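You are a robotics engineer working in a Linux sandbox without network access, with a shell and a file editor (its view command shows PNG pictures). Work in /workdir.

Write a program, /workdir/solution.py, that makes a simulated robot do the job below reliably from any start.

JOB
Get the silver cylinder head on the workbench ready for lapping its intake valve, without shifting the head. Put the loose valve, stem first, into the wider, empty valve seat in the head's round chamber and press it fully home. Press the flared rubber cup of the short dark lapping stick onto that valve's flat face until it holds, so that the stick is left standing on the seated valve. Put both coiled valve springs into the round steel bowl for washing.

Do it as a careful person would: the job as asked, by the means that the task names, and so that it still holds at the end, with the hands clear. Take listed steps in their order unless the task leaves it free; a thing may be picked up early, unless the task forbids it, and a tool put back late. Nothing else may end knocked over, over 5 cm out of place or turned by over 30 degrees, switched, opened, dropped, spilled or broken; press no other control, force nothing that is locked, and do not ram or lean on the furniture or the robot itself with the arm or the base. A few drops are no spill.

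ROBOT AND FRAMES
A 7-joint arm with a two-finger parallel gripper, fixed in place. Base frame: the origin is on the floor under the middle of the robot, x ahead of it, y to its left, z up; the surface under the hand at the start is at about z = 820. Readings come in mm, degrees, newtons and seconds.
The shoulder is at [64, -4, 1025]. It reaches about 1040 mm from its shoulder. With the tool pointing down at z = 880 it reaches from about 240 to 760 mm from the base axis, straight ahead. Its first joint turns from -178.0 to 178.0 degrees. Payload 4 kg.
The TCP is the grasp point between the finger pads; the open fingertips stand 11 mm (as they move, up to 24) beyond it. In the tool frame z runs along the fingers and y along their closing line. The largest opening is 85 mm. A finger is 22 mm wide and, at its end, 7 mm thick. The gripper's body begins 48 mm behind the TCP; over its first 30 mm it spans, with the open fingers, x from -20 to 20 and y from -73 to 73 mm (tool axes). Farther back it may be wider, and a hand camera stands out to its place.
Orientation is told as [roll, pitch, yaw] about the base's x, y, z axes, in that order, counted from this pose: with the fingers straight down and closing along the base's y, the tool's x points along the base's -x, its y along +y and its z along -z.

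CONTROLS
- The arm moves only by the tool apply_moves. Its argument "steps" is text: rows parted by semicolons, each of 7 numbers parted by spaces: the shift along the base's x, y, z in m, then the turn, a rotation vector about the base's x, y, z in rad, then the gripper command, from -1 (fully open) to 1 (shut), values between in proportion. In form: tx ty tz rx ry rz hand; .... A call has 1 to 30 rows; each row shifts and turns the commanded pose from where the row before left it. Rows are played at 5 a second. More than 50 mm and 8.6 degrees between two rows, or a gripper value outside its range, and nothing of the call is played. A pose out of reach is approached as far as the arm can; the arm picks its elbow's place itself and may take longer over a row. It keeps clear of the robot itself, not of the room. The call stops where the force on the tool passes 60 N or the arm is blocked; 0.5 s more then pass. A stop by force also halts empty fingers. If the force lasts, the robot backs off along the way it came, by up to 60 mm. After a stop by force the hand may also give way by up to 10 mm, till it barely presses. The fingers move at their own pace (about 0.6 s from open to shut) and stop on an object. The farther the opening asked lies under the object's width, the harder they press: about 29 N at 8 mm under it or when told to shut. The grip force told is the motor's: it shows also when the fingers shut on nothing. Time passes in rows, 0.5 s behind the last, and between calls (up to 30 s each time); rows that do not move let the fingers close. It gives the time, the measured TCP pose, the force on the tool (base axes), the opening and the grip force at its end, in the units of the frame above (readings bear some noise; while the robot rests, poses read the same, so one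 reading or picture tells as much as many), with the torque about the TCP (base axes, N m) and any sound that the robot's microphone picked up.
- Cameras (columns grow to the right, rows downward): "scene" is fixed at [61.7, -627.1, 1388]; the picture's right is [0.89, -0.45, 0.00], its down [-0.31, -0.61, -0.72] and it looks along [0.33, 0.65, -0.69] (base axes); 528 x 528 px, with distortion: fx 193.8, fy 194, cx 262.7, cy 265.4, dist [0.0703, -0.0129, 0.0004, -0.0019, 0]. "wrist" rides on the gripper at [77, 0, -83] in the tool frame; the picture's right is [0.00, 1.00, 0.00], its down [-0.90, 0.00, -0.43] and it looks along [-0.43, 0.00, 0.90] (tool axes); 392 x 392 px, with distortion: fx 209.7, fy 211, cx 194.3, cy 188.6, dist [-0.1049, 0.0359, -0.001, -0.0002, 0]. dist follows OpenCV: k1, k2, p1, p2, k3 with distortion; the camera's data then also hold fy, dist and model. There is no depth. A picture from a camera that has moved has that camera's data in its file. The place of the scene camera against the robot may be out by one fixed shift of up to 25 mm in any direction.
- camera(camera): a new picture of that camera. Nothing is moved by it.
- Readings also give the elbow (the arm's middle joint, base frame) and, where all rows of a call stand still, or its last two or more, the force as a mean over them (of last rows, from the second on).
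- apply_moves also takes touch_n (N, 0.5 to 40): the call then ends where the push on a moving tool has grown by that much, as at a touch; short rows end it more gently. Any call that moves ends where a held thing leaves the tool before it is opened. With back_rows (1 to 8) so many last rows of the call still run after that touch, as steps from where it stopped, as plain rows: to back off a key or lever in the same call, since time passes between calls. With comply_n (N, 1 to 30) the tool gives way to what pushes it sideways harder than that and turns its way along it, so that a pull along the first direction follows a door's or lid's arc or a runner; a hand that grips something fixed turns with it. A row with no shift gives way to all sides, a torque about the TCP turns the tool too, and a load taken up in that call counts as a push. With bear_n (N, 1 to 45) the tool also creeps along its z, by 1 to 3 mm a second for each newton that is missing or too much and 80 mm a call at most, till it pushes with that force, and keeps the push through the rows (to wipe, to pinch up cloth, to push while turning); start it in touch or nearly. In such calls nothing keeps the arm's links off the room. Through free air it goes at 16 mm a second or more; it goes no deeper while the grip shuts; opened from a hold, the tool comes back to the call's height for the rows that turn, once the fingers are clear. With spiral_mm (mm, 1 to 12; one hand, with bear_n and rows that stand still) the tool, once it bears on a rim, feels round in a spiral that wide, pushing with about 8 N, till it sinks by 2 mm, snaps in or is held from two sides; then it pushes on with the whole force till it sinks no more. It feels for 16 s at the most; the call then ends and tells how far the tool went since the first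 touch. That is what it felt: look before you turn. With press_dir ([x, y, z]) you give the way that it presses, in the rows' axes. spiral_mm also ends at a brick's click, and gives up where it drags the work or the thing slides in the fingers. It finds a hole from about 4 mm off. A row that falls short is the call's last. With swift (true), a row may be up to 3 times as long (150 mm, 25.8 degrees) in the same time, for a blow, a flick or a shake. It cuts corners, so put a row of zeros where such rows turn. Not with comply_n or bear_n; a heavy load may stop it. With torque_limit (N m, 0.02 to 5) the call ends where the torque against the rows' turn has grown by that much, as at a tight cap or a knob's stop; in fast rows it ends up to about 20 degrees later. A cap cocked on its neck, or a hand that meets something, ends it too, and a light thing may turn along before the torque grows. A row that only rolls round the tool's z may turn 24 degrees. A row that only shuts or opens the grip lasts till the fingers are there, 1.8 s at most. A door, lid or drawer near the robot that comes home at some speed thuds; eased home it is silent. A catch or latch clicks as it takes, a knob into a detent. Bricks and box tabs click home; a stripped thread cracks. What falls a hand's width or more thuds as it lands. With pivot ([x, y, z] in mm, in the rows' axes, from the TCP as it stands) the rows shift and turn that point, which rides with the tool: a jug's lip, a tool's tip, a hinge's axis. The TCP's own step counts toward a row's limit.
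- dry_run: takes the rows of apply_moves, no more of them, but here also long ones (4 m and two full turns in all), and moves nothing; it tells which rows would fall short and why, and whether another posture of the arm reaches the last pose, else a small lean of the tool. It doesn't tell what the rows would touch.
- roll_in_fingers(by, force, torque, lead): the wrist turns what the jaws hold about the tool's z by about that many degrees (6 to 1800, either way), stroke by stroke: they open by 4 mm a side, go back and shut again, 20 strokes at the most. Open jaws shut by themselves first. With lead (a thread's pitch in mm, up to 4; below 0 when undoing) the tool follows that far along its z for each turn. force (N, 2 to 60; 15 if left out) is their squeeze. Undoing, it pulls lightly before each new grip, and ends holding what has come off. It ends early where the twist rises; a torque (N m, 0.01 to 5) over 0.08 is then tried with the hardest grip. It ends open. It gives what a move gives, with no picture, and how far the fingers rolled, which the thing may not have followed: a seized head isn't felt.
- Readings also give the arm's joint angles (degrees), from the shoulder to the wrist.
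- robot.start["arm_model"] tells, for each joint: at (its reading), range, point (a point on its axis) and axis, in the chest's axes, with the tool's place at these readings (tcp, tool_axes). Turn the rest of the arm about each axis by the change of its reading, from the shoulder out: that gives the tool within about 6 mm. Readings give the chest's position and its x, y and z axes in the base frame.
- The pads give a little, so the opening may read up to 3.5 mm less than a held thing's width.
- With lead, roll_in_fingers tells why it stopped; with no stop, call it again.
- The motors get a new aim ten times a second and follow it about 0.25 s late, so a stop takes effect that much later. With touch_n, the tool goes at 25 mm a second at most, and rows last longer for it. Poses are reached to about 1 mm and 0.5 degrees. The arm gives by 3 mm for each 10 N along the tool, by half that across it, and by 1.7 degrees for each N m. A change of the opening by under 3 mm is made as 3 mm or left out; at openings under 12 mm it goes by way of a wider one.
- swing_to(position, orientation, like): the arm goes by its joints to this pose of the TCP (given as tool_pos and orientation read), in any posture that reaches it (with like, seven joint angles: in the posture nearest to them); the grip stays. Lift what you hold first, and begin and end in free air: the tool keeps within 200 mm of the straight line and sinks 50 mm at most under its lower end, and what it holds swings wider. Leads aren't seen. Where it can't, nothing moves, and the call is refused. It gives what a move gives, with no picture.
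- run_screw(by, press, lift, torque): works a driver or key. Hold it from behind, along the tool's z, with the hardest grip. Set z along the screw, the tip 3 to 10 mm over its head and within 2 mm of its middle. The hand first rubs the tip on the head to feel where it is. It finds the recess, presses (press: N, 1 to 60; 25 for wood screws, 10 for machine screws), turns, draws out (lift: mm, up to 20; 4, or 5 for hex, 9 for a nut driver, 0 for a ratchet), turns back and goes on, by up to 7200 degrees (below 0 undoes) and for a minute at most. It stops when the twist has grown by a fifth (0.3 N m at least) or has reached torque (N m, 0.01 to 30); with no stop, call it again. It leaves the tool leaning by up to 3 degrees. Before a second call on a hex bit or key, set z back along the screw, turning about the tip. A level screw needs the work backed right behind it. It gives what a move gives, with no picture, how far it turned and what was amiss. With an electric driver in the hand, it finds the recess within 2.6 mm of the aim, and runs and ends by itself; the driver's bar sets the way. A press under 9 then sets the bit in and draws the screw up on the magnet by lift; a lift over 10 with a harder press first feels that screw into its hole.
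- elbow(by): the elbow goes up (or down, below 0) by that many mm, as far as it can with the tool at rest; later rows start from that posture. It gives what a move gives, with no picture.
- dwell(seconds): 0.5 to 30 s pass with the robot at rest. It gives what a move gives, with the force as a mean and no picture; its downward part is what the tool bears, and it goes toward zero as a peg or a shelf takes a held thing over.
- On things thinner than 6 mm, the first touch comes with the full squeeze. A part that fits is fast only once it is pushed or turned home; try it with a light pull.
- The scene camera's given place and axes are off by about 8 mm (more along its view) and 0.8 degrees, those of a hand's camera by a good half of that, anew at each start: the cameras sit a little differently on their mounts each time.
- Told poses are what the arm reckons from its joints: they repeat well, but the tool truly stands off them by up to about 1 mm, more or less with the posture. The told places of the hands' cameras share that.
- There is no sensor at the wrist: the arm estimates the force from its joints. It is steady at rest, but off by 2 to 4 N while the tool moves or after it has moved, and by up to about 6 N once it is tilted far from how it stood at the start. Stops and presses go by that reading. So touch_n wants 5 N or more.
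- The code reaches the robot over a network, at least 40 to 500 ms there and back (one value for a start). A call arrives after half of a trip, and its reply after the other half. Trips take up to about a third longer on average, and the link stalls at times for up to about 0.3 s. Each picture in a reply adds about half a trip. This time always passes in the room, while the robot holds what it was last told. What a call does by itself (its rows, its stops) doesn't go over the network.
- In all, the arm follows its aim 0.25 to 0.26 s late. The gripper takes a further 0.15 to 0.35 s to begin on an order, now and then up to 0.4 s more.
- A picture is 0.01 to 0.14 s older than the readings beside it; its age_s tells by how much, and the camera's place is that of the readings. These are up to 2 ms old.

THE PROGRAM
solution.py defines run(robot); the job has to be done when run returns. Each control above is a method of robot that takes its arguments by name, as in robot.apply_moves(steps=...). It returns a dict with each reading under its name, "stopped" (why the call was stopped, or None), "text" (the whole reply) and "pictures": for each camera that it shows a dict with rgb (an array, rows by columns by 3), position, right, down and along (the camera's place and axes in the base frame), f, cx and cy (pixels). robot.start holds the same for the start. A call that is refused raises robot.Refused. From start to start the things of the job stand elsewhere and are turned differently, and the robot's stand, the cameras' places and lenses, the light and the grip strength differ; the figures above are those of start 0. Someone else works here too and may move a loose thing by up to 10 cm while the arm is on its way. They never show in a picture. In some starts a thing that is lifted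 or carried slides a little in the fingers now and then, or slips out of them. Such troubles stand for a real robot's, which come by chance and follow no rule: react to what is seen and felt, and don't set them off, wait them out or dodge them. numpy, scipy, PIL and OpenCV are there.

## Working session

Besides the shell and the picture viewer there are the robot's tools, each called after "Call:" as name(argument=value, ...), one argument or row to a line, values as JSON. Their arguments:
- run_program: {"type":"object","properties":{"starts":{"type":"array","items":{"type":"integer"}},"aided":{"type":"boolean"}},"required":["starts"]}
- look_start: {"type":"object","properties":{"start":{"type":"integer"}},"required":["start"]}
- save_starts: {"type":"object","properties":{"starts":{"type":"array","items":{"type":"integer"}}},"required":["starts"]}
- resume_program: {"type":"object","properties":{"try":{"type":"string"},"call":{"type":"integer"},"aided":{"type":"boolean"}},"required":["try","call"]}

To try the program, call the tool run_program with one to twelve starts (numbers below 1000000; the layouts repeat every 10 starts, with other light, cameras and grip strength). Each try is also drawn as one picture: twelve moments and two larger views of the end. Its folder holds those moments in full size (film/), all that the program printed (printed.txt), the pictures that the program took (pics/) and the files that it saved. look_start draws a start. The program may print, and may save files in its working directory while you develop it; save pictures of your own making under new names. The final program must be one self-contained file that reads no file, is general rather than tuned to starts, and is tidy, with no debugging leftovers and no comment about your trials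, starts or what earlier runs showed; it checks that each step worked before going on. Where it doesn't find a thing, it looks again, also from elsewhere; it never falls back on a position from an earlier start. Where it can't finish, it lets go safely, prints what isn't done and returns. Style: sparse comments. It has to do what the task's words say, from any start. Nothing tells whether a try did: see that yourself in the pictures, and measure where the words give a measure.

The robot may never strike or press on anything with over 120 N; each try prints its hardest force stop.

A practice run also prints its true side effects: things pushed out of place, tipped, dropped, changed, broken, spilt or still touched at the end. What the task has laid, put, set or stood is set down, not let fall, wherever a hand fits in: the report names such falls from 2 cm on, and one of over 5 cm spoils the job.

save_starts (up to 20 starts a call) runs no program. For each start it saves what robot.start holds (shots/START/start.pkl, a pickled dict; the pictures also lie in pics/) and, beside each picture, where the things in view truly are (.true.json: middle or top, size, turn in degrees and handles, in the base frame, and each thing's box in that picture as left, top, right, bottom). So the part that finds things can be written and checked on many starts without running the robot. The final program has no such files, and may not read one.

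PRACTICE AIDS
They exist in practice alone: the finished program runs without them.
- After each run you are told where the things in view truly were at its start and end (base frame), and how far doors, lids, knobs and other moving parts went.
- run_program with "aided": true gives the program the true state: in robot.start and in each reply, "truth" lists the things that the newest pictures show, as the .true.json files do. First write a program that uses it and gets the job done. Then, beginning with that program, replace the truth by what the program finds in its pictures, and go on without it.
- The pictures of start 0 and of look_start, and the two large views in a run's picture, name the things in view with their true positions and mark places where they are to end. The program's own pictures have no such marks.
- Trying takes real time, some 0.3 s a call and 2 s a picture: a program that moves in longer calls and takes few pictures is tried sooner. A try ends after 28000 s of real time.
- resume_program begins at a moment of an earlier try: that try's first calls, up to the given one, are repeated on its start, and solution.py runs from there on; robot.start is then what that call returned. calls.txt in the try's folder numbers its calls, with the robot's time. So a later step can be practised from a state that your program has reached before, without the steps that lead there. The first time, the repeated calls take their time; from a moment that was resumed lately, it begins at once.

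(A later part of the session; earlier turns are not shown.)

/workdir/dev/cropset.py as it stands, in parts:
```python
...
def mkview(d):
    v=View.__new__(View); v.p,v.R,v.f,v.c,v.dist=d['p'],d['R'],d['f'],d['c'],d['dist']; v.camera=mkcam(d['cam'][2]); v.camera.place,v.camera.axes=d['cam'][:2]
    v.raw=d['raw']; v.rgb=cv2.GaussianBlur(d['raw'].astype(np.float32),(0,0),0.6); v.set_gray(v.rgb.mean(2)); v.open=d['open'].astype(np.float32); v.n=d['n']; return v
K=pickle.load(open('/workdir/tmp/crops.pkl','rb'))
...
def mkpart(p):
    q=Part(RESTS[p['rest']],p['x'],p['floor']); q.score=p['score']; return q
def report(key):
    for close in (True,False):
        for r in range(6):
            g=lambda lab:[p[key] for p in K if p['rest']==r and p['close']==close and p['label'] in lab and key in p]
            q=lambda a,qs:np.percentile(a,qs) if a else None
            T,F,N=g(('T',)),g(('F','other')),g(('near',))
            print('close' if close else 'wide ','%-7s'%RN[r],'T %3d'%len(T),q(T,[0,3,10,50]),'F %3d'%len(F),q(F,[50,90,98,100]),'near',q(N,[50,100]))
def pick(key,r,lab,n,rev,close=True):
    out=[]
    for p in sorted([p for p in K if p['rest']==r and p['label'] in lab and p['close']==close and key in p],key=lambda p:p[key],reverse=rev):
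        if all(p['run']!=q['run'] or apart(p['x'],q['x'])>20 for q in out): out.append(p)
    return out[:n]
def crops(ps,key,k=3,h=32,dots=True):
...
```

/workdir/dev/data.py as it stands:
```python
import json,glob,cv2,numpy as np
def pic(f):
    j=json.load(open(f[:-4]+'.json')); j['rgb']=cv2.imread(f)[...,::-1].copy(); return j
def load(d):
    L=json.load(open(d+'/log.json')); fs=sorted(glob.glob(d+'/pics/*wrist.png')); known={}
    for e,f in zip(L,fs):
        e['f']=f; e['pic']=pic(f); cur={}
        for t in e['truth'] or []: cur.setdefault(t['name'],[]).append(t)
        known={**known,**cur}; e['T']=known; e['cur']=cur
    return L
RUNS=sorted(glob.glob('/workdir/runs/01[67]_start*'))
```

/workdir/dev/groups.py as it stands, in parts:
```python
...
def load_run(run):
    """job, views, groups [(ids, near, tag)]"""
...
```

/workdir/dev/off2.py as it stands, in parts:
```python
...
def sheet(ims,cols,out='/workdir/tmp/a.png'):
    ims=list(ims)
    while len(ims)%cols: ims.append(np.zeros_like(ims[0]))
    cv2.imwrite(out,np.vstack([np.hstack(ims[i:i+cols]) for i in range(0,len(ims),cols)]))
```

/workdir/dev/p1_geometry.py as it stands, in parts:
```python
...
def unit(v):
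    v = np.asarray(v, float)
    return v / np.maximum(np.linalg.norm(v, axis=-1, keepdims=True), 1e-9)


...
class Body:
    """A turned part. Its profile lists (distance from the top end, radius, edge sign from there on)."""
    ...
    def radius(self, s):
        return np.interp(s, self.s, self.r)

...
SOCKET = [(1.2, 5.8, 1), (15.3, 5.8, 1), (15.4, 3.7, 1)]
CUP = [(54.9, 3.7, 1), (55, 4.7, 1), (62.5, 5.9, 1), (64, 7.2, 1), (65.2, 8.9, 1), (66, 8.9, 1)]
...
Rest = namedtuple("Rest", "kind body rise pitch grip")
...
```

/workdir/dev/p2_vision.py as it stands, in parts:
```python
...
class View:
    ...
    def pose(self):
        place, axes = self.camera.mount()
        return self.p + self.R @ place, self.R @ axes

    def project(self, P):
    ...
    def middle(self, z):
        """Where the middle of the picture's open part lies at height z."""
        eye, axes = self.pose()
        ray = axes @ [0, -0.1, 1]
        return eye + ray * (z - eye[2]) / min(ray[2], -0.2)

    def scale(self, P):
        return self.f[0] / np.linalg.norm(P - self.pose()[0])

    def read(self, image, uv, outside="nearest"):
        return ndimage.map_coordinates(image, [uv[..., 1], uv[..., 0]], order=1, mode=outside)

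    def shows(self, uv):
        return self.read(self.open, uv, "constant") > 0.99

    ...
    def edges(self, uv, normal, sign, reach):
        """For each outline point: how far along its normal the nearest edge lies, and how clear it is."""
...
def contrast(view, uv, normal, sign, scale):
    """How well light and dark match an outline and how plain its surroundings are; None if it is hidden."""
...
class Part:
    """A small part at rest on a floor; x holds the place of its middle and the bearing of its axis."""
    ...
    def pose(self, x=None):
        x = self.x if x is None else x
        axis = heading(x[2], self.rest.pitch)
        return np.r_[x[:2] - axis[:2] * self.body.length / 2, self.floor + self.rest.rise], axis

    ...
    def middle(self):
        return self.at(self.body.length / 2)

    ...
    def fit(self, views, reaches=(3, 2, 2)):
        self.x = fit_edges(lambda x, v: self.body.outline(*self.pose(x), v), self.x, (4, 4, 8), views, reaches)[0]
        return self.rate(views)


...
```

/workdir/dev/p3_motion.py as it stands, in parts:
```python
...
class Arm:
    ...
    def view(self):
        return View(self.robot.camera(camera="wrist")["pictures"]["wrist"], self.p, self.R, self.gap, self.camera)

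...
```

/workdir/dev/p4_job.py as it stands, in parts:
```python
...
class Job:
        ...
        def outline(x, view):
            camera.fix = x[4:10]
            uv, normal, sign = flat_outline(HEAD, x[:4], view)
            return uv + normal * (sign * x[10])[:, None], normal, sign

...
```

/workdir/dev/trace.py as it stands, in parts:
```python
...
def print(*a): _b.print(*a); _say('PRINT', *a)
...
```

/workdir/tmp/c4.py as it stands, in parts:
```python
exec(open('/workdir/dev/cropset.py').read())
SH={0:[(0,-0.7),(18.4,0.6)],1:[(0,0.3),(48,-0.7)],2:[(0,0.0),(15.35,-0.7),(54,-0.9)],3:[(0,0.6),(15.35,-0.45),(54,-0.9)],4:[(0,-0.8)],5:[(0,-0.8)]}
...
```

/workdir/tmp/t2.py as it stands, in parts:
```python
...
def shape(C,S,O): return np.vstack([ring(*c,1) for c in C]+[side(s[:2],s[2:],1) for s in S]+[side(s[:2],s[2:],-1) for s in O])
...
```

```bash
cd /workdir; cat dev/off3.py dev/groups.py dev/show.py dev/edit.py; cat dev/force.py dev/collect.py
```

```text
exec(open('/workdir/dev/off2.py').read())
exec(open('/workdir/dev/p3_motion.py').read()+open('/workdir/dev/p4_job.py').read())
import glob
def views_of(run):
    """Views of a traced run, by their numbers."""
    run=run if '/' in run else '/workdir/runs/'+run
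    L=json.load(open(run+'/log.json')); fs=sorted(glob.glob(run+'/pics/*wrist.png'),key=lambda f:int(f.split('/')[-1].split('_')[0]))
    fs=fs[len(fs)-len(L):] if len(fs)>len(L) else fs
    cam=mkcam(L[-1]['fix']); cam.place=np.array(L[-1]['place']); cam.axes=np.array(L[-1]['axes']); out={}; known={}
    for e,f in zip(L,fs):
        w=pic(f); v=View(w,np.array(e['p']),np.array(e['R']),e['gap'],cam); v.raw=w['rgb']; v.tag=e['tag']; v.e=e; v.n=e['n']; v.f_=f; cur={}
        for t in e['truth'] or []: cur.setdefault(t['name'],[]).append(t)
        known={**known,**cur}; e['T']=known; e['cur']=cur; out[e['n']]=v
    return out
exec(open('/workdir/dev/off3.py').read())
import re,os,pickle
cal2=json.load(open('/workdir/tmp/cal2.json'))
NAMES={'valve':'intake valve','stick':'lapping stick','spring':'valve spring'}
def load_run(run):
    """job, views, groups [(ids, near, tag)]"""
    Vs=views_of(run); job=Job.__new__(Job); b=job.bench=Bench([0,0,3000]); L=list(Vs.values())
    if run in cal2: L[0].camera.fix=np.array(cal2[run]['fix']); b.head=np.array(cal2[run]['head'])
    else: b.head=np.array(L[10].e['head'])
    b.z=b.head[2]-90; job.arm=types.SimpleNamespace(held=None,camera=L[0].camera)
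    T={}
    for v in L[:12]: T={**v.e['T'],**T}
    b.bowl=np.r_[T['steel wash bowl'][0]['centre'][:2],b.z+59,0]
    t=T['steel valve tray'][0]; b.tray=np.r_[t['centre'][:2],b.z+44,t['yaw']]
    groups={}
    for l in open('/workdir/runs/'+run+'/trace.txt'):
        m=re.search(r'candidates (\w+) \[([V\d, ]+)\] (\[[^\]]*\] )?->',l) or re.search(r'(?:GROUP|AGAIN) (\w+) \[([V\d, ]+)\]( \[[^\]]*\])?',l)
        if m:
            ids=tuple(int(a[1:]) for a in m[2].split(', '))
            if max(ids)>len(Vs) or any(Vs[i].e['held'] for i in ids): continue
            groups[ids]=None if not m[3] else np.array(m[3].strip('[] ').split(),float)[:3]
    return job,Vs,groups
def truths(views,kind):
    ts=[]
    for v in views[::-1]:
        for t in v.e['cur'].get(NAMES[kind],[]):
            if all(np.linalg.norm(np.subtract(t['centre'],o['centre']))>8 for o in ts): ts.append(t)
    return ts
TRACED=sorted(os.path.basename(r) for r in glob.glob('/workdir/runs/0*') if os.path.exists(r+'/trace.txt') and os.path.basename(r)>'019')
import json,sys,glob,cv2,numpy as np
# show.py cols size run:n,n,n-m run:tagword ...
cols,size=int(sys.argv[1]),int(sys.argv[2]); ims=[]
for a in sys.argv[3:]:
    run,sel=a.split(':')
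    for d in sorted(glob.glob('/workdir/runs/'+run)):
        L=json.load(open(d+'/log.json')); fs=sorted(glob.glob(d+'/pics/*wrist.png'),key=lambda f:int(f.split('/')[-1].split('_')[0])); fs=fs[len(fs)-len(L):]; ns=[]
        for s in sel.split(','):
            if s[0].isdigit(): r=s.split('-'); ns+=range(int(r[0]),int(r[-1])+1)
            else: ns+=[e['n'] for e in L if e['tag'].endswith(s)]
        for n in ns:
            if n>len(L): continue
            i=cv2.resize(cv2.imread(fs[n-1]),(size,size),interpolation=cv2.INTER_CUBIC); cv2.putText(i,'%s V%d %s'%(d.split('start')[-1],n,L[n-1]['tag'].split('/')[-1]),(3,14),0,0.45,(0,255,255),1); ims.append(i)
while len(ims)%cols: ims.append(np.zeros_like(ims[0]))
cv2.imwrite('/workdir/tmp/a.png',np.vstack([np.hstack(ims[i:i+cols]) for i in range(0,len(ims),cols)]))
class F:
    def __init__(s,p): s.p='/workdir/dev/'+p; s.s=open(s.p).read()
    def rep(s,a,b):
        assert s.s.count(a)==1,(s.s.count(a),a)
        s.s=s.s.replace(a,b); open(s.p,'w').write(s.s); return s
    def between(s,a,b,new):
        assert s.s.count(a)==1,(s.s.count(a),a)
        i=s.s.index(a); j=s.s.index(b,i+len(a)); s.s=s.s[:i]+new+s.s[j:]; open(s.p,'w').write(s.s); return s
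G,V,M,J,T=[F(p) for p in('p1_geometry.py','p2_vision.py','p3_motion.py','p4_job.py','trace.py')]


# ======== development: drops made on purpose, to practise the recovery
_DROPS = dict(valve=1, stick=1, spring=1)
_S['limit'] = 150
_play = Arm.play
def _play2(self, rows, **options):
    if 'rng' not in _S: _S['rng'] = np.random.default_rng(int(self.robot.start['pictures']['wrist']['rgb'].astype(np.int64).sum()) + 1); _S['todo'] = dict(_DROPS)
    kind = self.held and self.held.part.kind
    if kind and _S['todo'].get(kind) and not options and np.linalg.norm(np.array(rows)[:, :3], axis=1).sum() > 0.1:
        _S['todo'][kind] -= 1
        n = int(_S['rng'].uniform(0.05, 1) * len(rows))
        hand = [1.0] * n + [0.0] * 3 + [1.0] * 5
        rows = (list(rows[:n]) + [STILL] * 8)
        for i in range(0, len(rows), 30):
            r = self.robot.apply_moves(steps=';'.join(' '.join('%.6f' % v for v in (*a, h)) for a, h in list(zip(rows, hand))[i:i + 30]))
        _say('FORCED DROP', kind, r['tool_pos'])
        self.take(self.robot.dwell(seconds=1))
        return
    _play(self, rows, **options)
Arm.play = _play2


# ======== development: parts are let fall on purpose and found with the truth, to gather pictures and practise grips
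_S['limit'] = 170
LOW_STANDS = [(114, 35, -48), (157, -50, -8), (114, -35, -48), (157, 50, -8), (146, 0, -25), (122, 0, -55), (126, 20, -65)]
def _true_parts(self, kind, views, ts):
    out = []
    for t in ts:
        c = np.array(t['centre']); best = None
        if c[2] > 870: continue
        standing = t['tilt'] < 20 or t['tilt'] > 160
        rest = next(r for r in RESTS if r.kind == kind and (r.pitch == -90) == standing)
        for yaw in ([0] if standing else range(0, 360, 10)):
            part = Part(rest, [*c[:2], yaw], self.bench.floor_at(c)); part.fit(views)
            if apart(part.middle, c) < 5 and (best is None or part.score > best.score): best = part
        if best: out.append(best)
    return out
def _find(self, kind):
    place = self.last_seen.pop(kind, None)
    if place is not None:
        views = self.clear_views(self.arm.look(np.r_[place[:2], self.bench.z + 20], PART_STANDS, 2)); _say('GROUP', kind, views, np.r_[place[:2], 840])
    if _S.pop('fresh', False):
        old = self.overview; again = []
        for v in old:
            self.arm.travel([[(v.p, v.R)]]); self.arm.settle(v.p, v.R); again.append(self.arm.view())
        _say('AGAIN', kind, again)
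    ts = [t for t in _S['truth'][_NAMES[kind]] if kind != 'spring' or not self.bench.in_bowl(t['centre'])]
    t = max(ts, key=lambda t: t['tilt']); place = np.r_[t['centre'][:2], self.bench.z + 20]
    views = self.clear_views(self.arm.look(place, PART_STANDS, 2)); _say('GROUP', kind, views, place)
    parts = _true_parts(self, kind, views, _S['truth'][_NAMES[kind]])
    _say('TRUE', parts)
    self.bench.note(kind, parts, place, np.inf)
    parts = sorted(filter(self.wanted, parts), key=lambda p: apart(p.middle, place))
    if not parts: raise Stuck('lost')
    return parts
Job.find = _find
def _drop(job, kind, rng):
    arm = job.arm
    job.fetch(kind)
    goal = job.bench.bowl if kind == 'spring' else job.bench.head
    by = unit((goal[:3] - arm.p) * [1, 1, 0]) * rng.uniform(0, 200 if kind == 'spring' else 70) * (rng.random() < 0.7)
    arm.shift(rng.uniform(5, 50) * Z + 25 * Z * (kind == 'spring'))
    if job.bench.clearance(arm.points(arm.p + by, arm.R)) > 10: arm.follow([(arm.p + by, turn(arm.R[:, 1], rng.uniform(-10, 10)) @ arm.R)])
    arm.grip(60); _say('LET FALL', kind, arm.p)
    job.last_seen[kind] = arm.p; _S['fresh'] = True
def _run(robot):
    job = Job(robot); rng = np.random.default_rng(int(robot.start['pictures']['wrist']['rgb'].astype(np.int64).sum()))
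    job.attempt(job.find_head, 2)
    for kind, step, n in (('valve', job.seat_valve, 3), ('stick', job.stand_stick, 2), ('spring', job.wash_springs, 2)):
        for _ in range(n):
            try: _drop(job, kind, rng)
            except (Stuck, Dropped) as e:
                print('drop:', e)
                if isinstance(e, Dropped): job.last_seen[kind] = job.arm.p
        print(kind, job.attempt(step, 2))
```

```bash
cd /workdir; grep -c AGAIN runs/*/trace.txt | grep -v ":0"; grep -h AGAIN runs/023_start70/trace.txt; cat dev/off2.py | head -60
```

```text
runs/023_start70/trace.txt:5
runs/023_start71/trace.txt:5
runs/023_start73/trace.txt:4
runs/023_start74/trace.txt:7
runs/023_start75/trace.txt:7
runs/023_start79/trace.txt:7
 153.7  AGAIN valve [V15, V16, V17, V18, V19, V20]
 300.1   AGAIN valve [V32, V33, V34, V35, V36, V37]
 560.6  AGAIN stick [V56, V57, V58, V59, V60, V61]
 728.8   AGAIN stick [V72, V73, V74, V75, V76, V77]
1011.7  AGAIN spring [V102, V103, V104, V105, V106, V107]
import sys,json,time,types; sys.path.insert(0,'/workdir/dev')
exec(open('/workdir/dev/p1_geometry.py').read()+open('/workdir/dev/p2_vision.py').read())
from data import *
np.set_printoptions(precision=2,suppress=True,linewidth=200)
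M=Rot.from_matrix(np.array([[0,1,0],[-0.9026,0,-0.4305],[-0.4305,0,0.9026]]).T).as_matrix()
cal=json.load(open('/workdir/tmp/cal1.json'))
def mkcam(fix=None):
    c=Camera.__new__(Camera); c.place=np.array([77,0,-83.]); c.axes=M; c.fix=np.zeros(6) if fix is None else np.array(fix); return c
def mk(e,cam):
    w=e['pic']; A=Rot.from_matrix(np.array([w['right'],w['down'],w['along']]).T).as_matrix(); R=A@M.T
    v=View(w,np.array(w['position'])-R@[77,0,-83],R,e['gap'],cam); v.raw=w['rgb']; v.tag=e['tag']; v.e=e
    return v
def draw(v,pts=(),k=3,box=None,label=None):
    im=cv2.resize(v.raw[...,::-1].copy(),None,fx=k,fy=k,interpolation=cv2.INTER_CUBIC)
    for uv,col in pts:
        for p in np.reshape(uv,(-1,2)):
            if np.abs(p).max()<2000: cv2.circle(im,tuple(int(a) for a in np.round(((p+0.5)*k-0.5)*16)),12,col,-1,cv2.LINE_AA,4)
    if box is not None:
        c,h=box; im=cv2.getRectSubPix(im,(2*h*k,2*h*k),tuple(float(a) for a in np.round((np.array(c)+.5)*k)+.5))
    if label: cv2.putText(im,label,(3,14),0,0.45,(0,255,255),1)
    return im
def sheet(ims,cols,out='/workdir/tmp/a.png'):
    ims=list(ims)
    while len(ims)%cols: ims.append(np.zeros_like(ims[0]))
    cv2.imwrite(out,np.vstack([np.hstack(ims[i:i+cols]) for i in range(0,len(ims),cols)]))
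```

```bash
cd /workdir; cat > tmp/r1.py <<'EOF'
exec(open('/workdir/dev/groups.py').read())
def ratio(new,old,z):
    # warp old onto new through the plane z
    n=new.gray.shape[0]; mid=new.middle(z)
    grid=np.stack(np.meshgrid(np.arange(n),np.arange(n)),-1).astype(np.float32)
    P=mid+np.array([[x,y,0] for x in np.linspace(-100,100,5) for y in np.linspace(-100,100,5)])
    a,b=new.project(P),old.project(P)
    Hm=cv2.findHomography(a,b)[0].astype(np.float32)
    w0=cv2.warpPerspective(old.tone,Hm,(n,n),flags=cv2.INTER_LINEAR|cv2.WARP_INVERSE_MAP,borderMode=cv2.BORDER_REPLICATE)
    flow=cv2.DISOpticalFlow_create(cv2.DISOPTICAL_FLOW_PRESET_FAST)
    return new.tone-w0, np.abs(a-b).max()
ims=[]
for run,pairs in (('023_start70',[(15,1),(16,2),(19,5),(57,2),(60,5),(104,3)]),('023_start73',[(15,2)])):
    job,Vs,groups=load_run(run)
    for a,b in pairs:
        if np.linalg.norm(Vs[a].p-Vs[b].p)>5: b=min(range(1,10),key=lambda k:np.linalg.norm(Vs[a].p-Vs[k].p))
        d,m=ratio(Vs[a],Vs[b],job.bench.z); print(run,a,b,Vs[a].p-Vs[b].p,m,np.array(Vs[a].e['q'])-Vs[b].e['q'])
        ims.append(np.hstack([Vs[a].raw[...,::-1],cv2.cvtColor(np.clip(128+d*150,0,255).astype(np.uint8),cv2.COLOR_GRAY2BGR)]))
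sheet(ims[:6],2)
EOF
python3 tmp/r1.py
```

```text
023_start70 15 1 [ 0.  -0.4  0.1] 1.2083155212694123 [21.2 -2.3 25.8  0.6 -5.9 -0.3  5.4]
023_start70 16 2 [0.3 0.9 0. ] 0.8511086335313109 [21.6 -1.2 25.   0.4 -4.6  0.2  3.4]
023_start70 19 5 [0.1 0.2 0.4] 1.0196851625928218 [19.2 -0.5 21.4  0.7 -4.8 -0.2  5. ]
023_start70 57 2 [-1.   0.  -0.3] 0.9838068069927317 [140.5 -23.2 131.4   2.7  13.5   1.2 -10.4]
023_start70 60 5 [ 0.1 -0.4  1.1] 1.1055467140860173 [127.9 -16.5 123.4   1.   14.2   1.4 -10.9]
023_start70 104 3 [-0.5  0.3  0.1] 0.5039978169317436 [-42.3  34.9 -94.2  -1.   53.7  24.3 -44.5]
023_start73 15 1 [ 0.  -0.2  0.1] 1.017235598255951 [17.6 -1.3 21.1  0.7 -4.7 -0.2  4.3]
```

View /workdir/tmp/a.png

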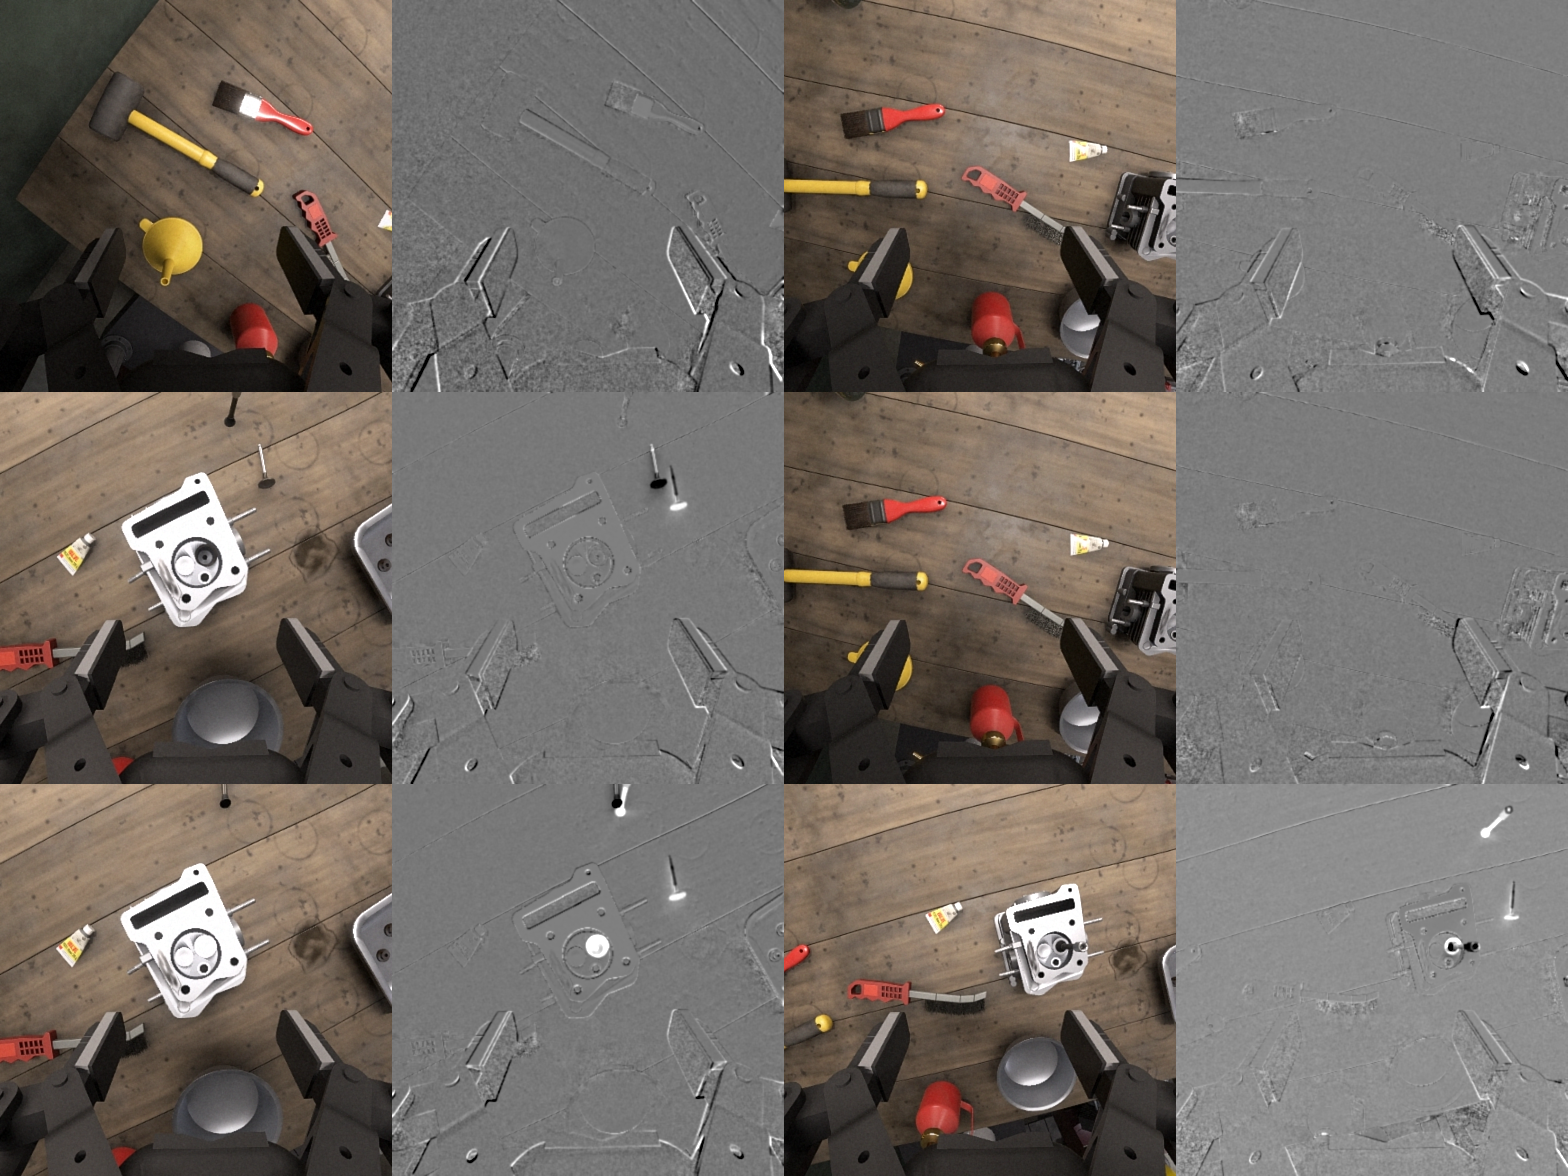

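```bash
cd /workdir; cat > tmp/c5.py <<'EOF'
exec(open('/workdir/dev/cropset.py').read())
def feats(part,view):
    uv,normal,sign=part.body.outline(*part.pose(),view); scale=view.scale(part.middle)
    uv, normal, sign = (a[np.abs(sign) == 1] for a in (uv, normal, sign))
    weight = 1 / (np.linalg.norm(uv[:, None] - uv, axis=2) < 1.5).sum(1)
    step = normal * max(1.3, 1.2 * scale)
    seen = view.shows(uv + step) & view.shows(uv - step)
    if weight @ seen <= 0.6 * weight.sum(): return None
    good = np.tanh(sign * (view.read(view.tone, uv + step) - view.read(view.tone, uv - step)) / 0.25)
    parts = [np.average(good[m], weights=weight[m]) for m in (seen & (sign > 0), seen & (sign < 0)) if m.any()]
    around = view.read(view.tone, uv + 3 * step)[seen]
    plain = np.average(np.exp(-((around - np.median(around)) / 0.4) ** 2), weights=weight[seen])
    match=0.5 * (np.mean(parts) + min(parts))
    uv,good,weight,normal,sign,step=uv[seen],good[seen],weight[seen],normal[seen],sign[seen],step[seen]
    # local averages along the outline
    out={}
    for rad in (6,10):
        Kk=np.exp(-(np.linalg.norm(uv[:,None]-uv,axis=2)/(rad*scale))**2)*weight*np.clip(normal@normal.T,0,1)
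        loc=Kk@good/Kk.sum(1)
        out['soft%d'%rad]=-np.log(np.average(np.exp(-4*loc),weights=weight))/4
    tint=view.tint(uv-step); 
    out.update(match=match,plain=plain,old=match*(0.4+0.6*plain),chroma=np.average(np.linalg.norm(tint,axis=1),weights=weight),
      warm=np.average(tint[:,0]-tint[:,2],weights=weight))
    return out
for p in K:
    q=mkpart(p); fs=[f for f in (feats(q,mkview(d)) for d in p['views']) if f]
    n=len(fs)+0.3*(len(fs)<2)+1e-9
    for k in ('old','match','soft6','soft10'): p[k]=sum(f[k] for f in fs)/n
    p['s6p']=sum(f['soft6']*(0.4+0.6*f['plain']) for f in fs)/n
    p['mix']=sum((f['soft6']+f['match'])/2*(0.4+0.6*f['plain']) for f in fs)/n
    if fs: p['warm']=np.mean([f['warm'] for f in fs])
for k in ('old','s6p','mix'): print(k); report(k)
EOF
python3 tmp/c5.py
```

```text
old
close valveL  T  84 [0.33 0.44 0.49 0.65] F 163 [0.36 0.42 0.45 0.51] near None
close valveS  T   5 [0.49 0.51 0.57 0.76] F 413 [0.32 0.5  0.57 0.63] near [0.35 0.49]
close stickS  T 100 [0.47 0.62 0.66 0.74] F  78 [0.28 0.35 0.41 0.42] near [0.3 0.3]
close stickL  T  77 [-0.37  0.23  0.3   0.48] F 280 [0.31 0.38 0.44 0.46] near [0.31 0.35]
close springS T 116 [0.49 0.6  0.76 0.91] F 202 [0.47 0.53 0.7  0.73] near None
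close springL T  13 [0.76 0.76 0.77 0.87] F 273 [0.44 0.51 0.57 0.63] near None
wide  valveL  T  38 [0.39 0.48 0.6  0.71] F  47 [0.35 0.45 0.47 0.48] near None
wide  valveS  T   7 [0.26 0.31 0.44 0.76] F 400 [0.32 0.47 0.54 0.6 ] near [0.4  0.51]
wide  stickS  T  43 [0.62 0.65 0.71 0.79] F  44 [0.32 0.39 0.47 0.48] near None
wide  stickL  T  10 [0.32 0.32 0.33 0.38] F 283 [0.35 0.43 0.48 0.57] near [0.32 0.35]
wide  springS T 124 [0.55 0.58 0.63 0.7 ] F  77 [0.6  0.64 0.67 0.68] near None
wide  springL T   3 [0.65 0.65 0.66 0.72] F 215 [0.52 0.63 0.68 0.7 ] near [0.58 0.58]
s6p
close valveL  T  84 [-0.07  0.22  0.31  0.55] F 163 [0.14 0.26 0.34 0.41] near None
close valveS  T   5 [0.29 0.33 0.41 0.61] F 413 [0.24 0.36 0.44 0.54] near [0.24 0.39]
close stickS  T 100 [0.37 0.47 0.55 0.67] F  78 [0.18 0.33 0.39 0.42] near [0.28 0.28]
close stickL  T  77 [-0.24 -0.08  0.04  0.34] F 280 [0.2  0.26 0.34 0.41] near [0.25 0.33]
close springS T 116 [0.35 0.47 0.72 0.91] F 202 [0.31 0.39 0.66 0.71] near None
close springL T  13 [0.75 0.75 0.75 0.86] F 273 [0.27 0.35 0.43 0.56] near None
wide  valveL  T  38 [-0.07  0.34  0.41  0.5 ] F  47 [0.17 0.31 0.41 0.44] near None
wide  valveS  T   7 [0.31 0.33 0.37 0.7 ] F 400 [0.25 0.42 0.49 0.59] near [0.4  0.49]
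wide  stickS  T  43 [0.5  0.57 0.62 0.76] F  44 [0.16 0.27 0.42 0.48] near None
wide  stickL  T  10 [-0.03 -0.02  0.01  0.11] F 283 [0.24 0.35 0.4  0.57] near [0.29 0.37]
wide  springS T 124 [0.21 0.45 0.5  0.68] F  77 [0.5  0.58 0.62 0.65] near None
wide  springL T   3 [0.64 0.65 0.66 0.72] F 215 [0.37 0.51 0.56 0.6 ] near [0.54 0.54]
mix
close valveL  T  84 [0.13 0.33 0.4  0.6 ] F 163 [0.24 0.33 0.39 0.42] near None
close valveS  T   5 [0.39 0.42 0.5  0.67] F 413 [0.28 0.42 0.48 0.54] near [0.29 0.4 ]
close stickS  T 100 [0.47 0.54 0.62 0.71] F  78 [0.23 0.33 0.39 0.4 ] near [0.29 0.29]
close stickL  T  77 [-0.18  0.09  0.16  0.42] F 280 [0.26 0.32 0.38 0.4 ] near [0.27 0.33]
close springS T 116 [0.42 0.54 0.74 0.91] F 202 [0.38 0.45 0.68 0.72] near None
close springL T  13 [0.75 0.76 0.76 0.87] F 273 [0.35 0.43 0.5  0.58] near None
wide  valveL  T  38 [0.2  0.44 0.52 0.6 ] F  47 [0.26 0.37 0.42 0.46] near None
wide  valveS  T   7 [0.28 0.32 0.41 0.7 ] F 400 [0.28 0.45 0.48 0.59] near [0.39 0.5 ]
wide  stickS  T  43 [0.56 0.61 0.67 0.77] F  44 [0.24 0.31 0.44 0.48] near None
wide  stickL  T  10 [0.15 0.15 0.18 0.26] F 283 [0.29 0.39 0.43 0.57] near [0.3  0.36]
wide  springS T 124 [0.38 0.51 0.61 0.68] F  77 [0.55 0.61 0.64 0.67] near None
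wide  springL T   3 [0.64 0.65 0.66 0.72] F 215 [0.44 0.56 0.62 0.63] near [0.56 0.56]
```

```bash
cd /workdir; cat > tmp/c6.py <<'EOF'
exec(open('/workdir/dev/cropset.py').read())
sheet(crops(pick('score',4,'T',6,False)+pick('score',4,'T',2,True)+pick('score',4,('F','other'),8,True)+pick('score',0,'T',8,False)+pick('score',0,('F','other'),8,True),'score',dots=False),8)
EOF
python3 tmp/c6.py
```

```text
(no output)
```

View /workdir/tmp/a.png

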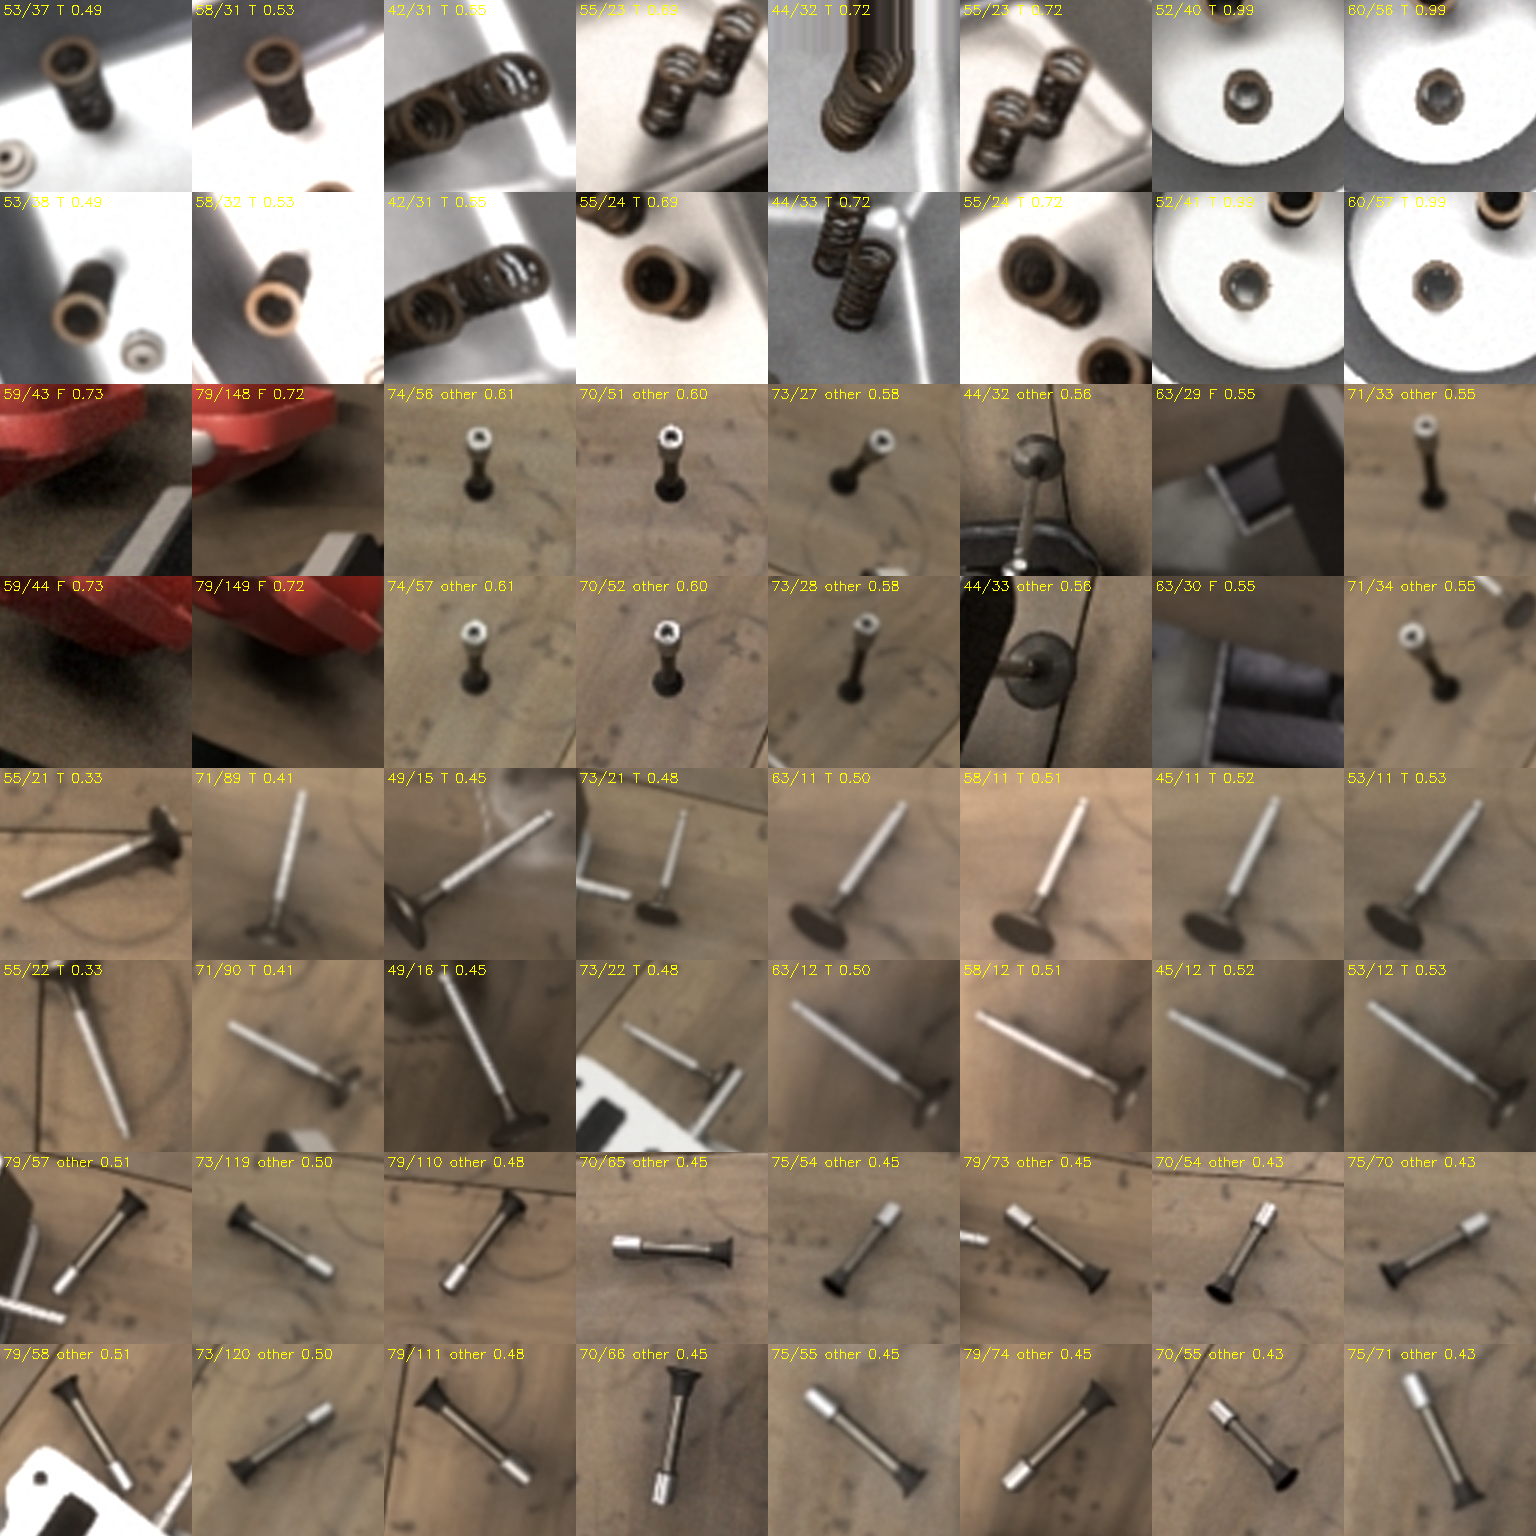

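```bash
cd /workdir; cat > tmp/c7.py <<'EOF'
exec(open('/workdir/dev/cropset.py').read())
def feats(part,view):
    uv,normal,sign=part.body.outline(*part.pose(),view); scale=view.scale(part.middle)
    c=contrast(view,uv,normal,sign,scale)
    if c is None: return None
    m=np.abs(sign)==1; uv,normal,sign=uv[m],normal[m],sign[m]
    weight = 1 / (np.linalg.norm(uv[:, None] - uv, axis=2) < 1.5).sum(1)*view.shows(uv)
    off,clear=view.edges(uv,normal,sign,2)
    share=np.average(clear*np.exp(-off**2),weights=weight)
    # sharpness: step close vs. step wide
    g=lambda k: sign*(view.read(view.tone,uv+k*normal)-view.read(view.tone,uv-k*normal))
    sharp=np.average(g(1.3),weights=weight)/max(np.average(g(4),weights=weight),0.05)
    return dict(match=c[0],plain=c[1],share=share,sharp=sharp)
for p in K:
    q=mkpart(p); fs=[f for f in (feats(q,mkview(d)) for d in p['views']) if f]
    n=len(fs)+0.3*(len(fs)<2)+1e-9
    for k in ('share','sharp','match'): p[k]=sum(f[k] for f in fs)/n
    p['a']=sum((f['match']*(0.4+0.6*f['plain'])+f['share'])/2 for f in fs)/n
    p['b']=sum(np.sqrt(max(0,f['match']*f['share']))*(0.6+0.4*f['plain']) for f in fs)/n
    if p['label']=='other': p['label']='x'
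for k in ('score','share','a','b'): print(k); report(k)
EOF
python3 tmp/c7.py | cut -c1-100
```

```text
score
close valveL  T  84 [0.33 0.44 0.49 0.65] F  85 [0.34 0.4  0.42 0.43] near None
close valveS  T   5 [0.49 0.51 0.57 0.76] F 274 [0.31 0.41 0.46 0.52] near [0.35 0.49]
close stickS  T 100 [0.47 0.62 0.66 0.74] F  48 [0.28 0.3  0.32 0.33] near [0.3 0.3]
close stickL  T  77 [-0.37  0.23  0.31  0.49] F 253 [0.31 0.38 0.44 0.47] near [0.3  0.35]
close springS T 116 [0.49 0.6  0.76 0.91] F 111 [0.45 0.52 0.72 0.73] near None
close springL T  13 [0.76 0.76 0.77 0.87] F 181 [0.43 0.51 0.55 0.6 ] near None
wide  valveL  T  38 [0.39 0.48 0.6  0.71] F  42 [0.33 0.44 0.47 0.48] near None
wide  valveS  T   7 [0.26 0.31 0.44 0.76] F 322 [0.36 0.51 0.55 0.61] near [0.4  0.51]
wide  stickS  T  43 [0.62 0.65 0.71 0.79] F  37 [0.32 0.38 0.39 0.39] near None
wide  stickL  T  10 [0.33 0.33 0.33 0.38] F 281 [0.35 0.43 0.48 0.57] near [0.32 0.35]
wide  springS T 124 [0.55 0.58 0.63 0.7 ] F  65 [0.6  0.64 0.67 0.68] near None
wide  springL T   3 [0.65 0.65 0.66 0.72] F 213 [0.51 0.63 0.68 0.7 ] near [0.58 0.58]
share
close valveL  T  84 [0.43 0.5  0.57 0.67] F  85 [0.29 0.38 0.42 0.45] near None
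close valveS  T   5 [0.44 0.47 0.52 0.68] F 274 [0.16 0.25 0.3  0.33] near [0.2 0.3]
close stickS  T 100 [0.62 0.64 0.68 0.76] F  48 [0.15 0.2  0.21 0.21] near [0.14 0.14]
close stickL  T  77 [0.24 0.27 0.29 0.35] F 253 [0.19 0.27 0.33 0.41] near [0.28 0.42]
close springS T 116 [0.17 0.32 0.4  0.83] F 111 [0.24 0.35 0.39 0.5 ] near None
close springL T  13 [0.52 0.54 0.59 0.68] F 181 [0.3  0.38 0.47 0.52] near None
wide  valveL  T  38 [0.58 0.59 0.61 0.73] F  42 [0.29 0.42 0.45 0.48] near None
wide  valveS  T   7 [0.17 0.25 0.43 0.63] F 322 [0.21 0.36 0.41 0.5 ] near [0.24 0.28]
wide  stickS  T  43 [0.6  0.66 0.7  0.8 ] F  37 [0.17 0.23 0.27 0.28] near None
wide  stickL  T  10 [0.21 0.22 0.23 0.28] F 281 [0.23 0.33 0.38 0.5 ] near [0.31 0.39]
wide  springS T 124 [0.54 0.6  0.66 0.73] F  65 [0.33 0.4  0.47 0.5 ] near None
wide  springL T   3 [0.6  0.6  0.6  0.62] F 213 [0.38 0.48 0.52 0.53] near [0.54 0.54]
a
close valveL  T  84 [0.44 0.47 0.53 0.66] F  85 [0.32 0.38 0.4  0.42] near None
close valveS  T   5 [0.46 0.49 0.56 0.72] F 274 [0.24 0.32 0.37 0.39] near [0.26 0.4 ]
close stickS  T 100 [0.56 0.66 0.69 0.75] F  48 [0.22 0.24 0.26 0.27] near [0.22 0.22]
close stickL  T  77 [0.   0.3  0.33 0.41] F 253 [0.25 0.32 0.37 0.4 ] near [0.29 0.38]
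close springS T 116 [0.33 0.52 0.59 0.86] F 111 [0.34 0.42 0.5  0.53] near None
close springL T  13 [0.68 0.69 0.69 0.77] F 181 [0.38 0.44 0.5  0.54] near None
wide  valveL  T  38 [0.5  0.57 0.6  0.73] F  42 [0.3  0.43 0.45 0.46] near None
wide  valveS  T   7 [0.21 0.28 0.44 0.7 ] F 322 [0.27 0.4  0.45 0.46] near [0.32 0.39]
wide  stickS  T  43 [0.63 0.67 0.71 0.79] F  37 [0.25 0.28 0.29 0.3 ] near None
wide  stickL  T  10 [0.29 0.29 0.3  0.35] F 281 [0.29 0.36 0.42 0.53] near [0.32 0.37]
wide  springS T 124 [0.56 0.62 0.66 0.72] F  65 [0.45 0.52 0.55 0.56] near None
wide  springL T   3 [0.62 0.63 0.63 0.68] F 213 [0.45 0.54 0.58 0.59] near [0.56 0.56]
b
close valveL  T  84 [0.42 0.46 0.52 0.65] F  85 [0.31 0.37 0.39 0.41] near None
close valveS  T   5 [0.46 0.49 0.55 0.7 ] F 274 [0.22 0.3  0.35 0.37] near [0.24 0.38]
close stickS  T 100 [0.54 0.65 0.68 0.74] F  48 [0.2  0.23 0.25 0.25] near [0.2 0.2]
close stickL  T  77 [0.   0.28 0.32 0.4 ] F 253 [0.23 0.31 0.35 0.39] near [0.29 0.38]
close springS T 116 [0.27 0.47 0.55 0.85] F 111 [0.32 0.41 0.47 0.48] near None
close springL T  13 [0.66 0.67 0.68 0.76] F 181 [0.35 0.42 0.49 0.52] near None
wide  valveL  T  38 [0.45 0.55 0.59 0.72] F  42 [0.29 0.42 0.45 0.45] near None
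wide  valveS  T   7 [0.21 0.27 0.43 0.69] F 322 [0.25 0.38 0.43 0.45] near [0.3  0.37]
wide  stickS  T  43 [0.63 0.66 0.7  0.79] F  37 [0.24 0.27 0.28 0.28] near None
wide  stickL  T  10 [0.27 0.28 0.28 0.33] F 281 [0.27 0.35 0.4  0.52] near [0.31 0.37]
wide  springS T 124 [0.54 0.6  0.64 0.7 ] F  65 [0.43 0.49 0.53 0.54] near None
wide  springL T   3 [0.61 0.61 0.62 0.68] F 213 [0.42 0.51 0.55 0.57] near [0.55 0.55]
```

```bash
cd /workdir; cat > tmp/c8.py <<'EOF'
exec(open('/workdir/dev/cropset.py').read())
print(K[0].keys())
def rate(part,views,tol=1.0):
    out=[]
    for view in views:
        uv,normal,sign=part.body.outline(*part.pose(),view); scale=view.scale(part.middle)
        c=contrast(view,uv,normal,sign,scale)
        if c is None: continue
        m=np.abs(sign)==1; uv,normal,sign=uv[m],normal[m],sign[m]
        weight = 1 / (np.linalg.norm(uv[:, None] - uv, axis=2) < 1.5).sum(1)*view.shows(uv)
        off,clear=view.edges(uv,normal,sign,2)
        out.append((c[0]*(0.4+0.6*c[1]),np.average(clear*np.exp(-(off/tol)**2),weights=weight),np.average(off,weights=weight*clear+1e-9)/scale))
    return np.sum(out,0)/(len(out)+0.3*(len(out)<2)) if out else np.zeros(3)
def test(r,rest,nF=60):
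    res={}
    for lab in ('T','F'):
        ps=sorted([p for p in K if p['rest']==r and p['close'] and p['label']==lab],key=lambda p:-p['score'])[:nF if lab=='F' else 200]; o=[]
        for p in ps:
            vs=[mkview(d) for d in p['views']]; q=Part(rest,p['x'],p['floor']); q.fit(vs); a=rate(q,vs); o.append([*a,(a[0]+a[1])/2])
        res[lab]=np.array(o)
    T,F=res['T'],res['F']
    print('  T',np.percentile(T[:,3],[0,3,10,50]),'share',np.percentile(T[:,1],[3,50]),'off',np.percentile(T[:,2],[10,50,90]),'F',np.percentile(F[:,3],[50,90,100]))
for r in (10,9.6):
    print('spring',r); test(4,Rest("spring", Body([(0, r, 1), (36, r, 1)]), 36, -90, 10))
CUPL=[(54.9, 3.7, 1)]+CUP[1:]
for name,prof in dict(now=[(0, 4.5, -1), (15.3, 4.5, -1), (15.4, 3.9, 1)] + CUP, dark=SOCKET+CUP,
    hl=[(0, 3.5, -1), (15.3, 3.5, -1), (15.4, 1.4, -1),(54.8,1.4,1)] + CUP[1:],
    hl2=[(0, 4.0, -1), (15.3, 4.0, -1), (15.4, 4.2, 1),(54.8,4.2,1)] + CUP[1:],
    neutral=[(0, 4.2, -1), (15.3, 4.2, -1), (15.4, 3.7, 0),(54.8,3.7,1)] + CUP[1:]).items():
    print(name); test(3,Rest("stick", Body(prof), 5.8, 2.7, 8.3))
EOF
python3 tmp/c8.py
```

```text
dict_keys(['rest', 'x', 'floor', 'score', 'label', 'run', 'close', 'views', 'nv', 'gid'])
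spring 10
  T [0.36 0.52 0.59 0.86] share [0.33 0.83] off [-0.95 -0.32  0.01] F [0.39 0.49 0.53]
spring 9.6
  T [0.4  0.57 0.62 0.88] share [0.4  0.83] off [-0.71  0.08  0.42] F [0.39 0.46 0.55]
now
  T [0.03 0.28 0.33 0.41] share [0.27 0.35] off [-1.22 -1.03 -0.39] F [0.3  0.37 0.39]
dark
  T [0.18 0.21 0.28 0.35] share [0.22 0.3 ] off [-0.97 -0.82 -0.48] F [0.25 0.31 0.4 ]
hl
  T [0.1  0.13 0.17 0.23] share [0.22 0.3 ] off [-1.15 -0.79 -0.31] F [0.12 0.17 0.26]
hl2
  T [0.   0.31 0.34 0.42] share [0.27 0.34] off [-1.25 -1.02 -0.41] F [0.31 0.35 0.41]
neutral
  T [-0.07  0.27  0.33  0.45] share [0.26 0.37] off [-1.01 -0.68 -0.07] F [0.25 0.29 0.37]
```

```bash
cd /workdir; cat > tmp/c9.py <<'EOF'
exec(open('/workdir/dev/cropset.py').read())
ps=pick('score',3,'T',40,True); ims=[]; acc=[]
for p in ps[::2][:16]:
    q=mkpart(p)
    for d in p['views'][:2]:
        v=mkview(d); top,axis=q.pose(); eye=v.pose()[0]; side_=unit(np.cross(axis,q.middle-eye))
        S,Rr=np.meshgrid(np.arange(-8,74,0.22),np.arange(-13,13,0.22)); uv=v.project(top+S[...,None]*axis+Rr[...,None]*side_)
        im=cv2.remap(v.raw[...,::-1].copy(),uv[...,0].astype(np.float32),uv[...,1].astype(np.float32),cv2.INTER_CUBIC)
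        for s in np.arange(0,66,4):
            for k in (1,-1): cv2.circle(im,(int((s+8)/0.22),int((k*q.body.radius(s)+13)/0.22)),1,(0,255,0),-1)
        ims.append(im)
sheet(ims[:24],4)
EOF
python3 tmp/c9.py
```

```text
(no output)
```

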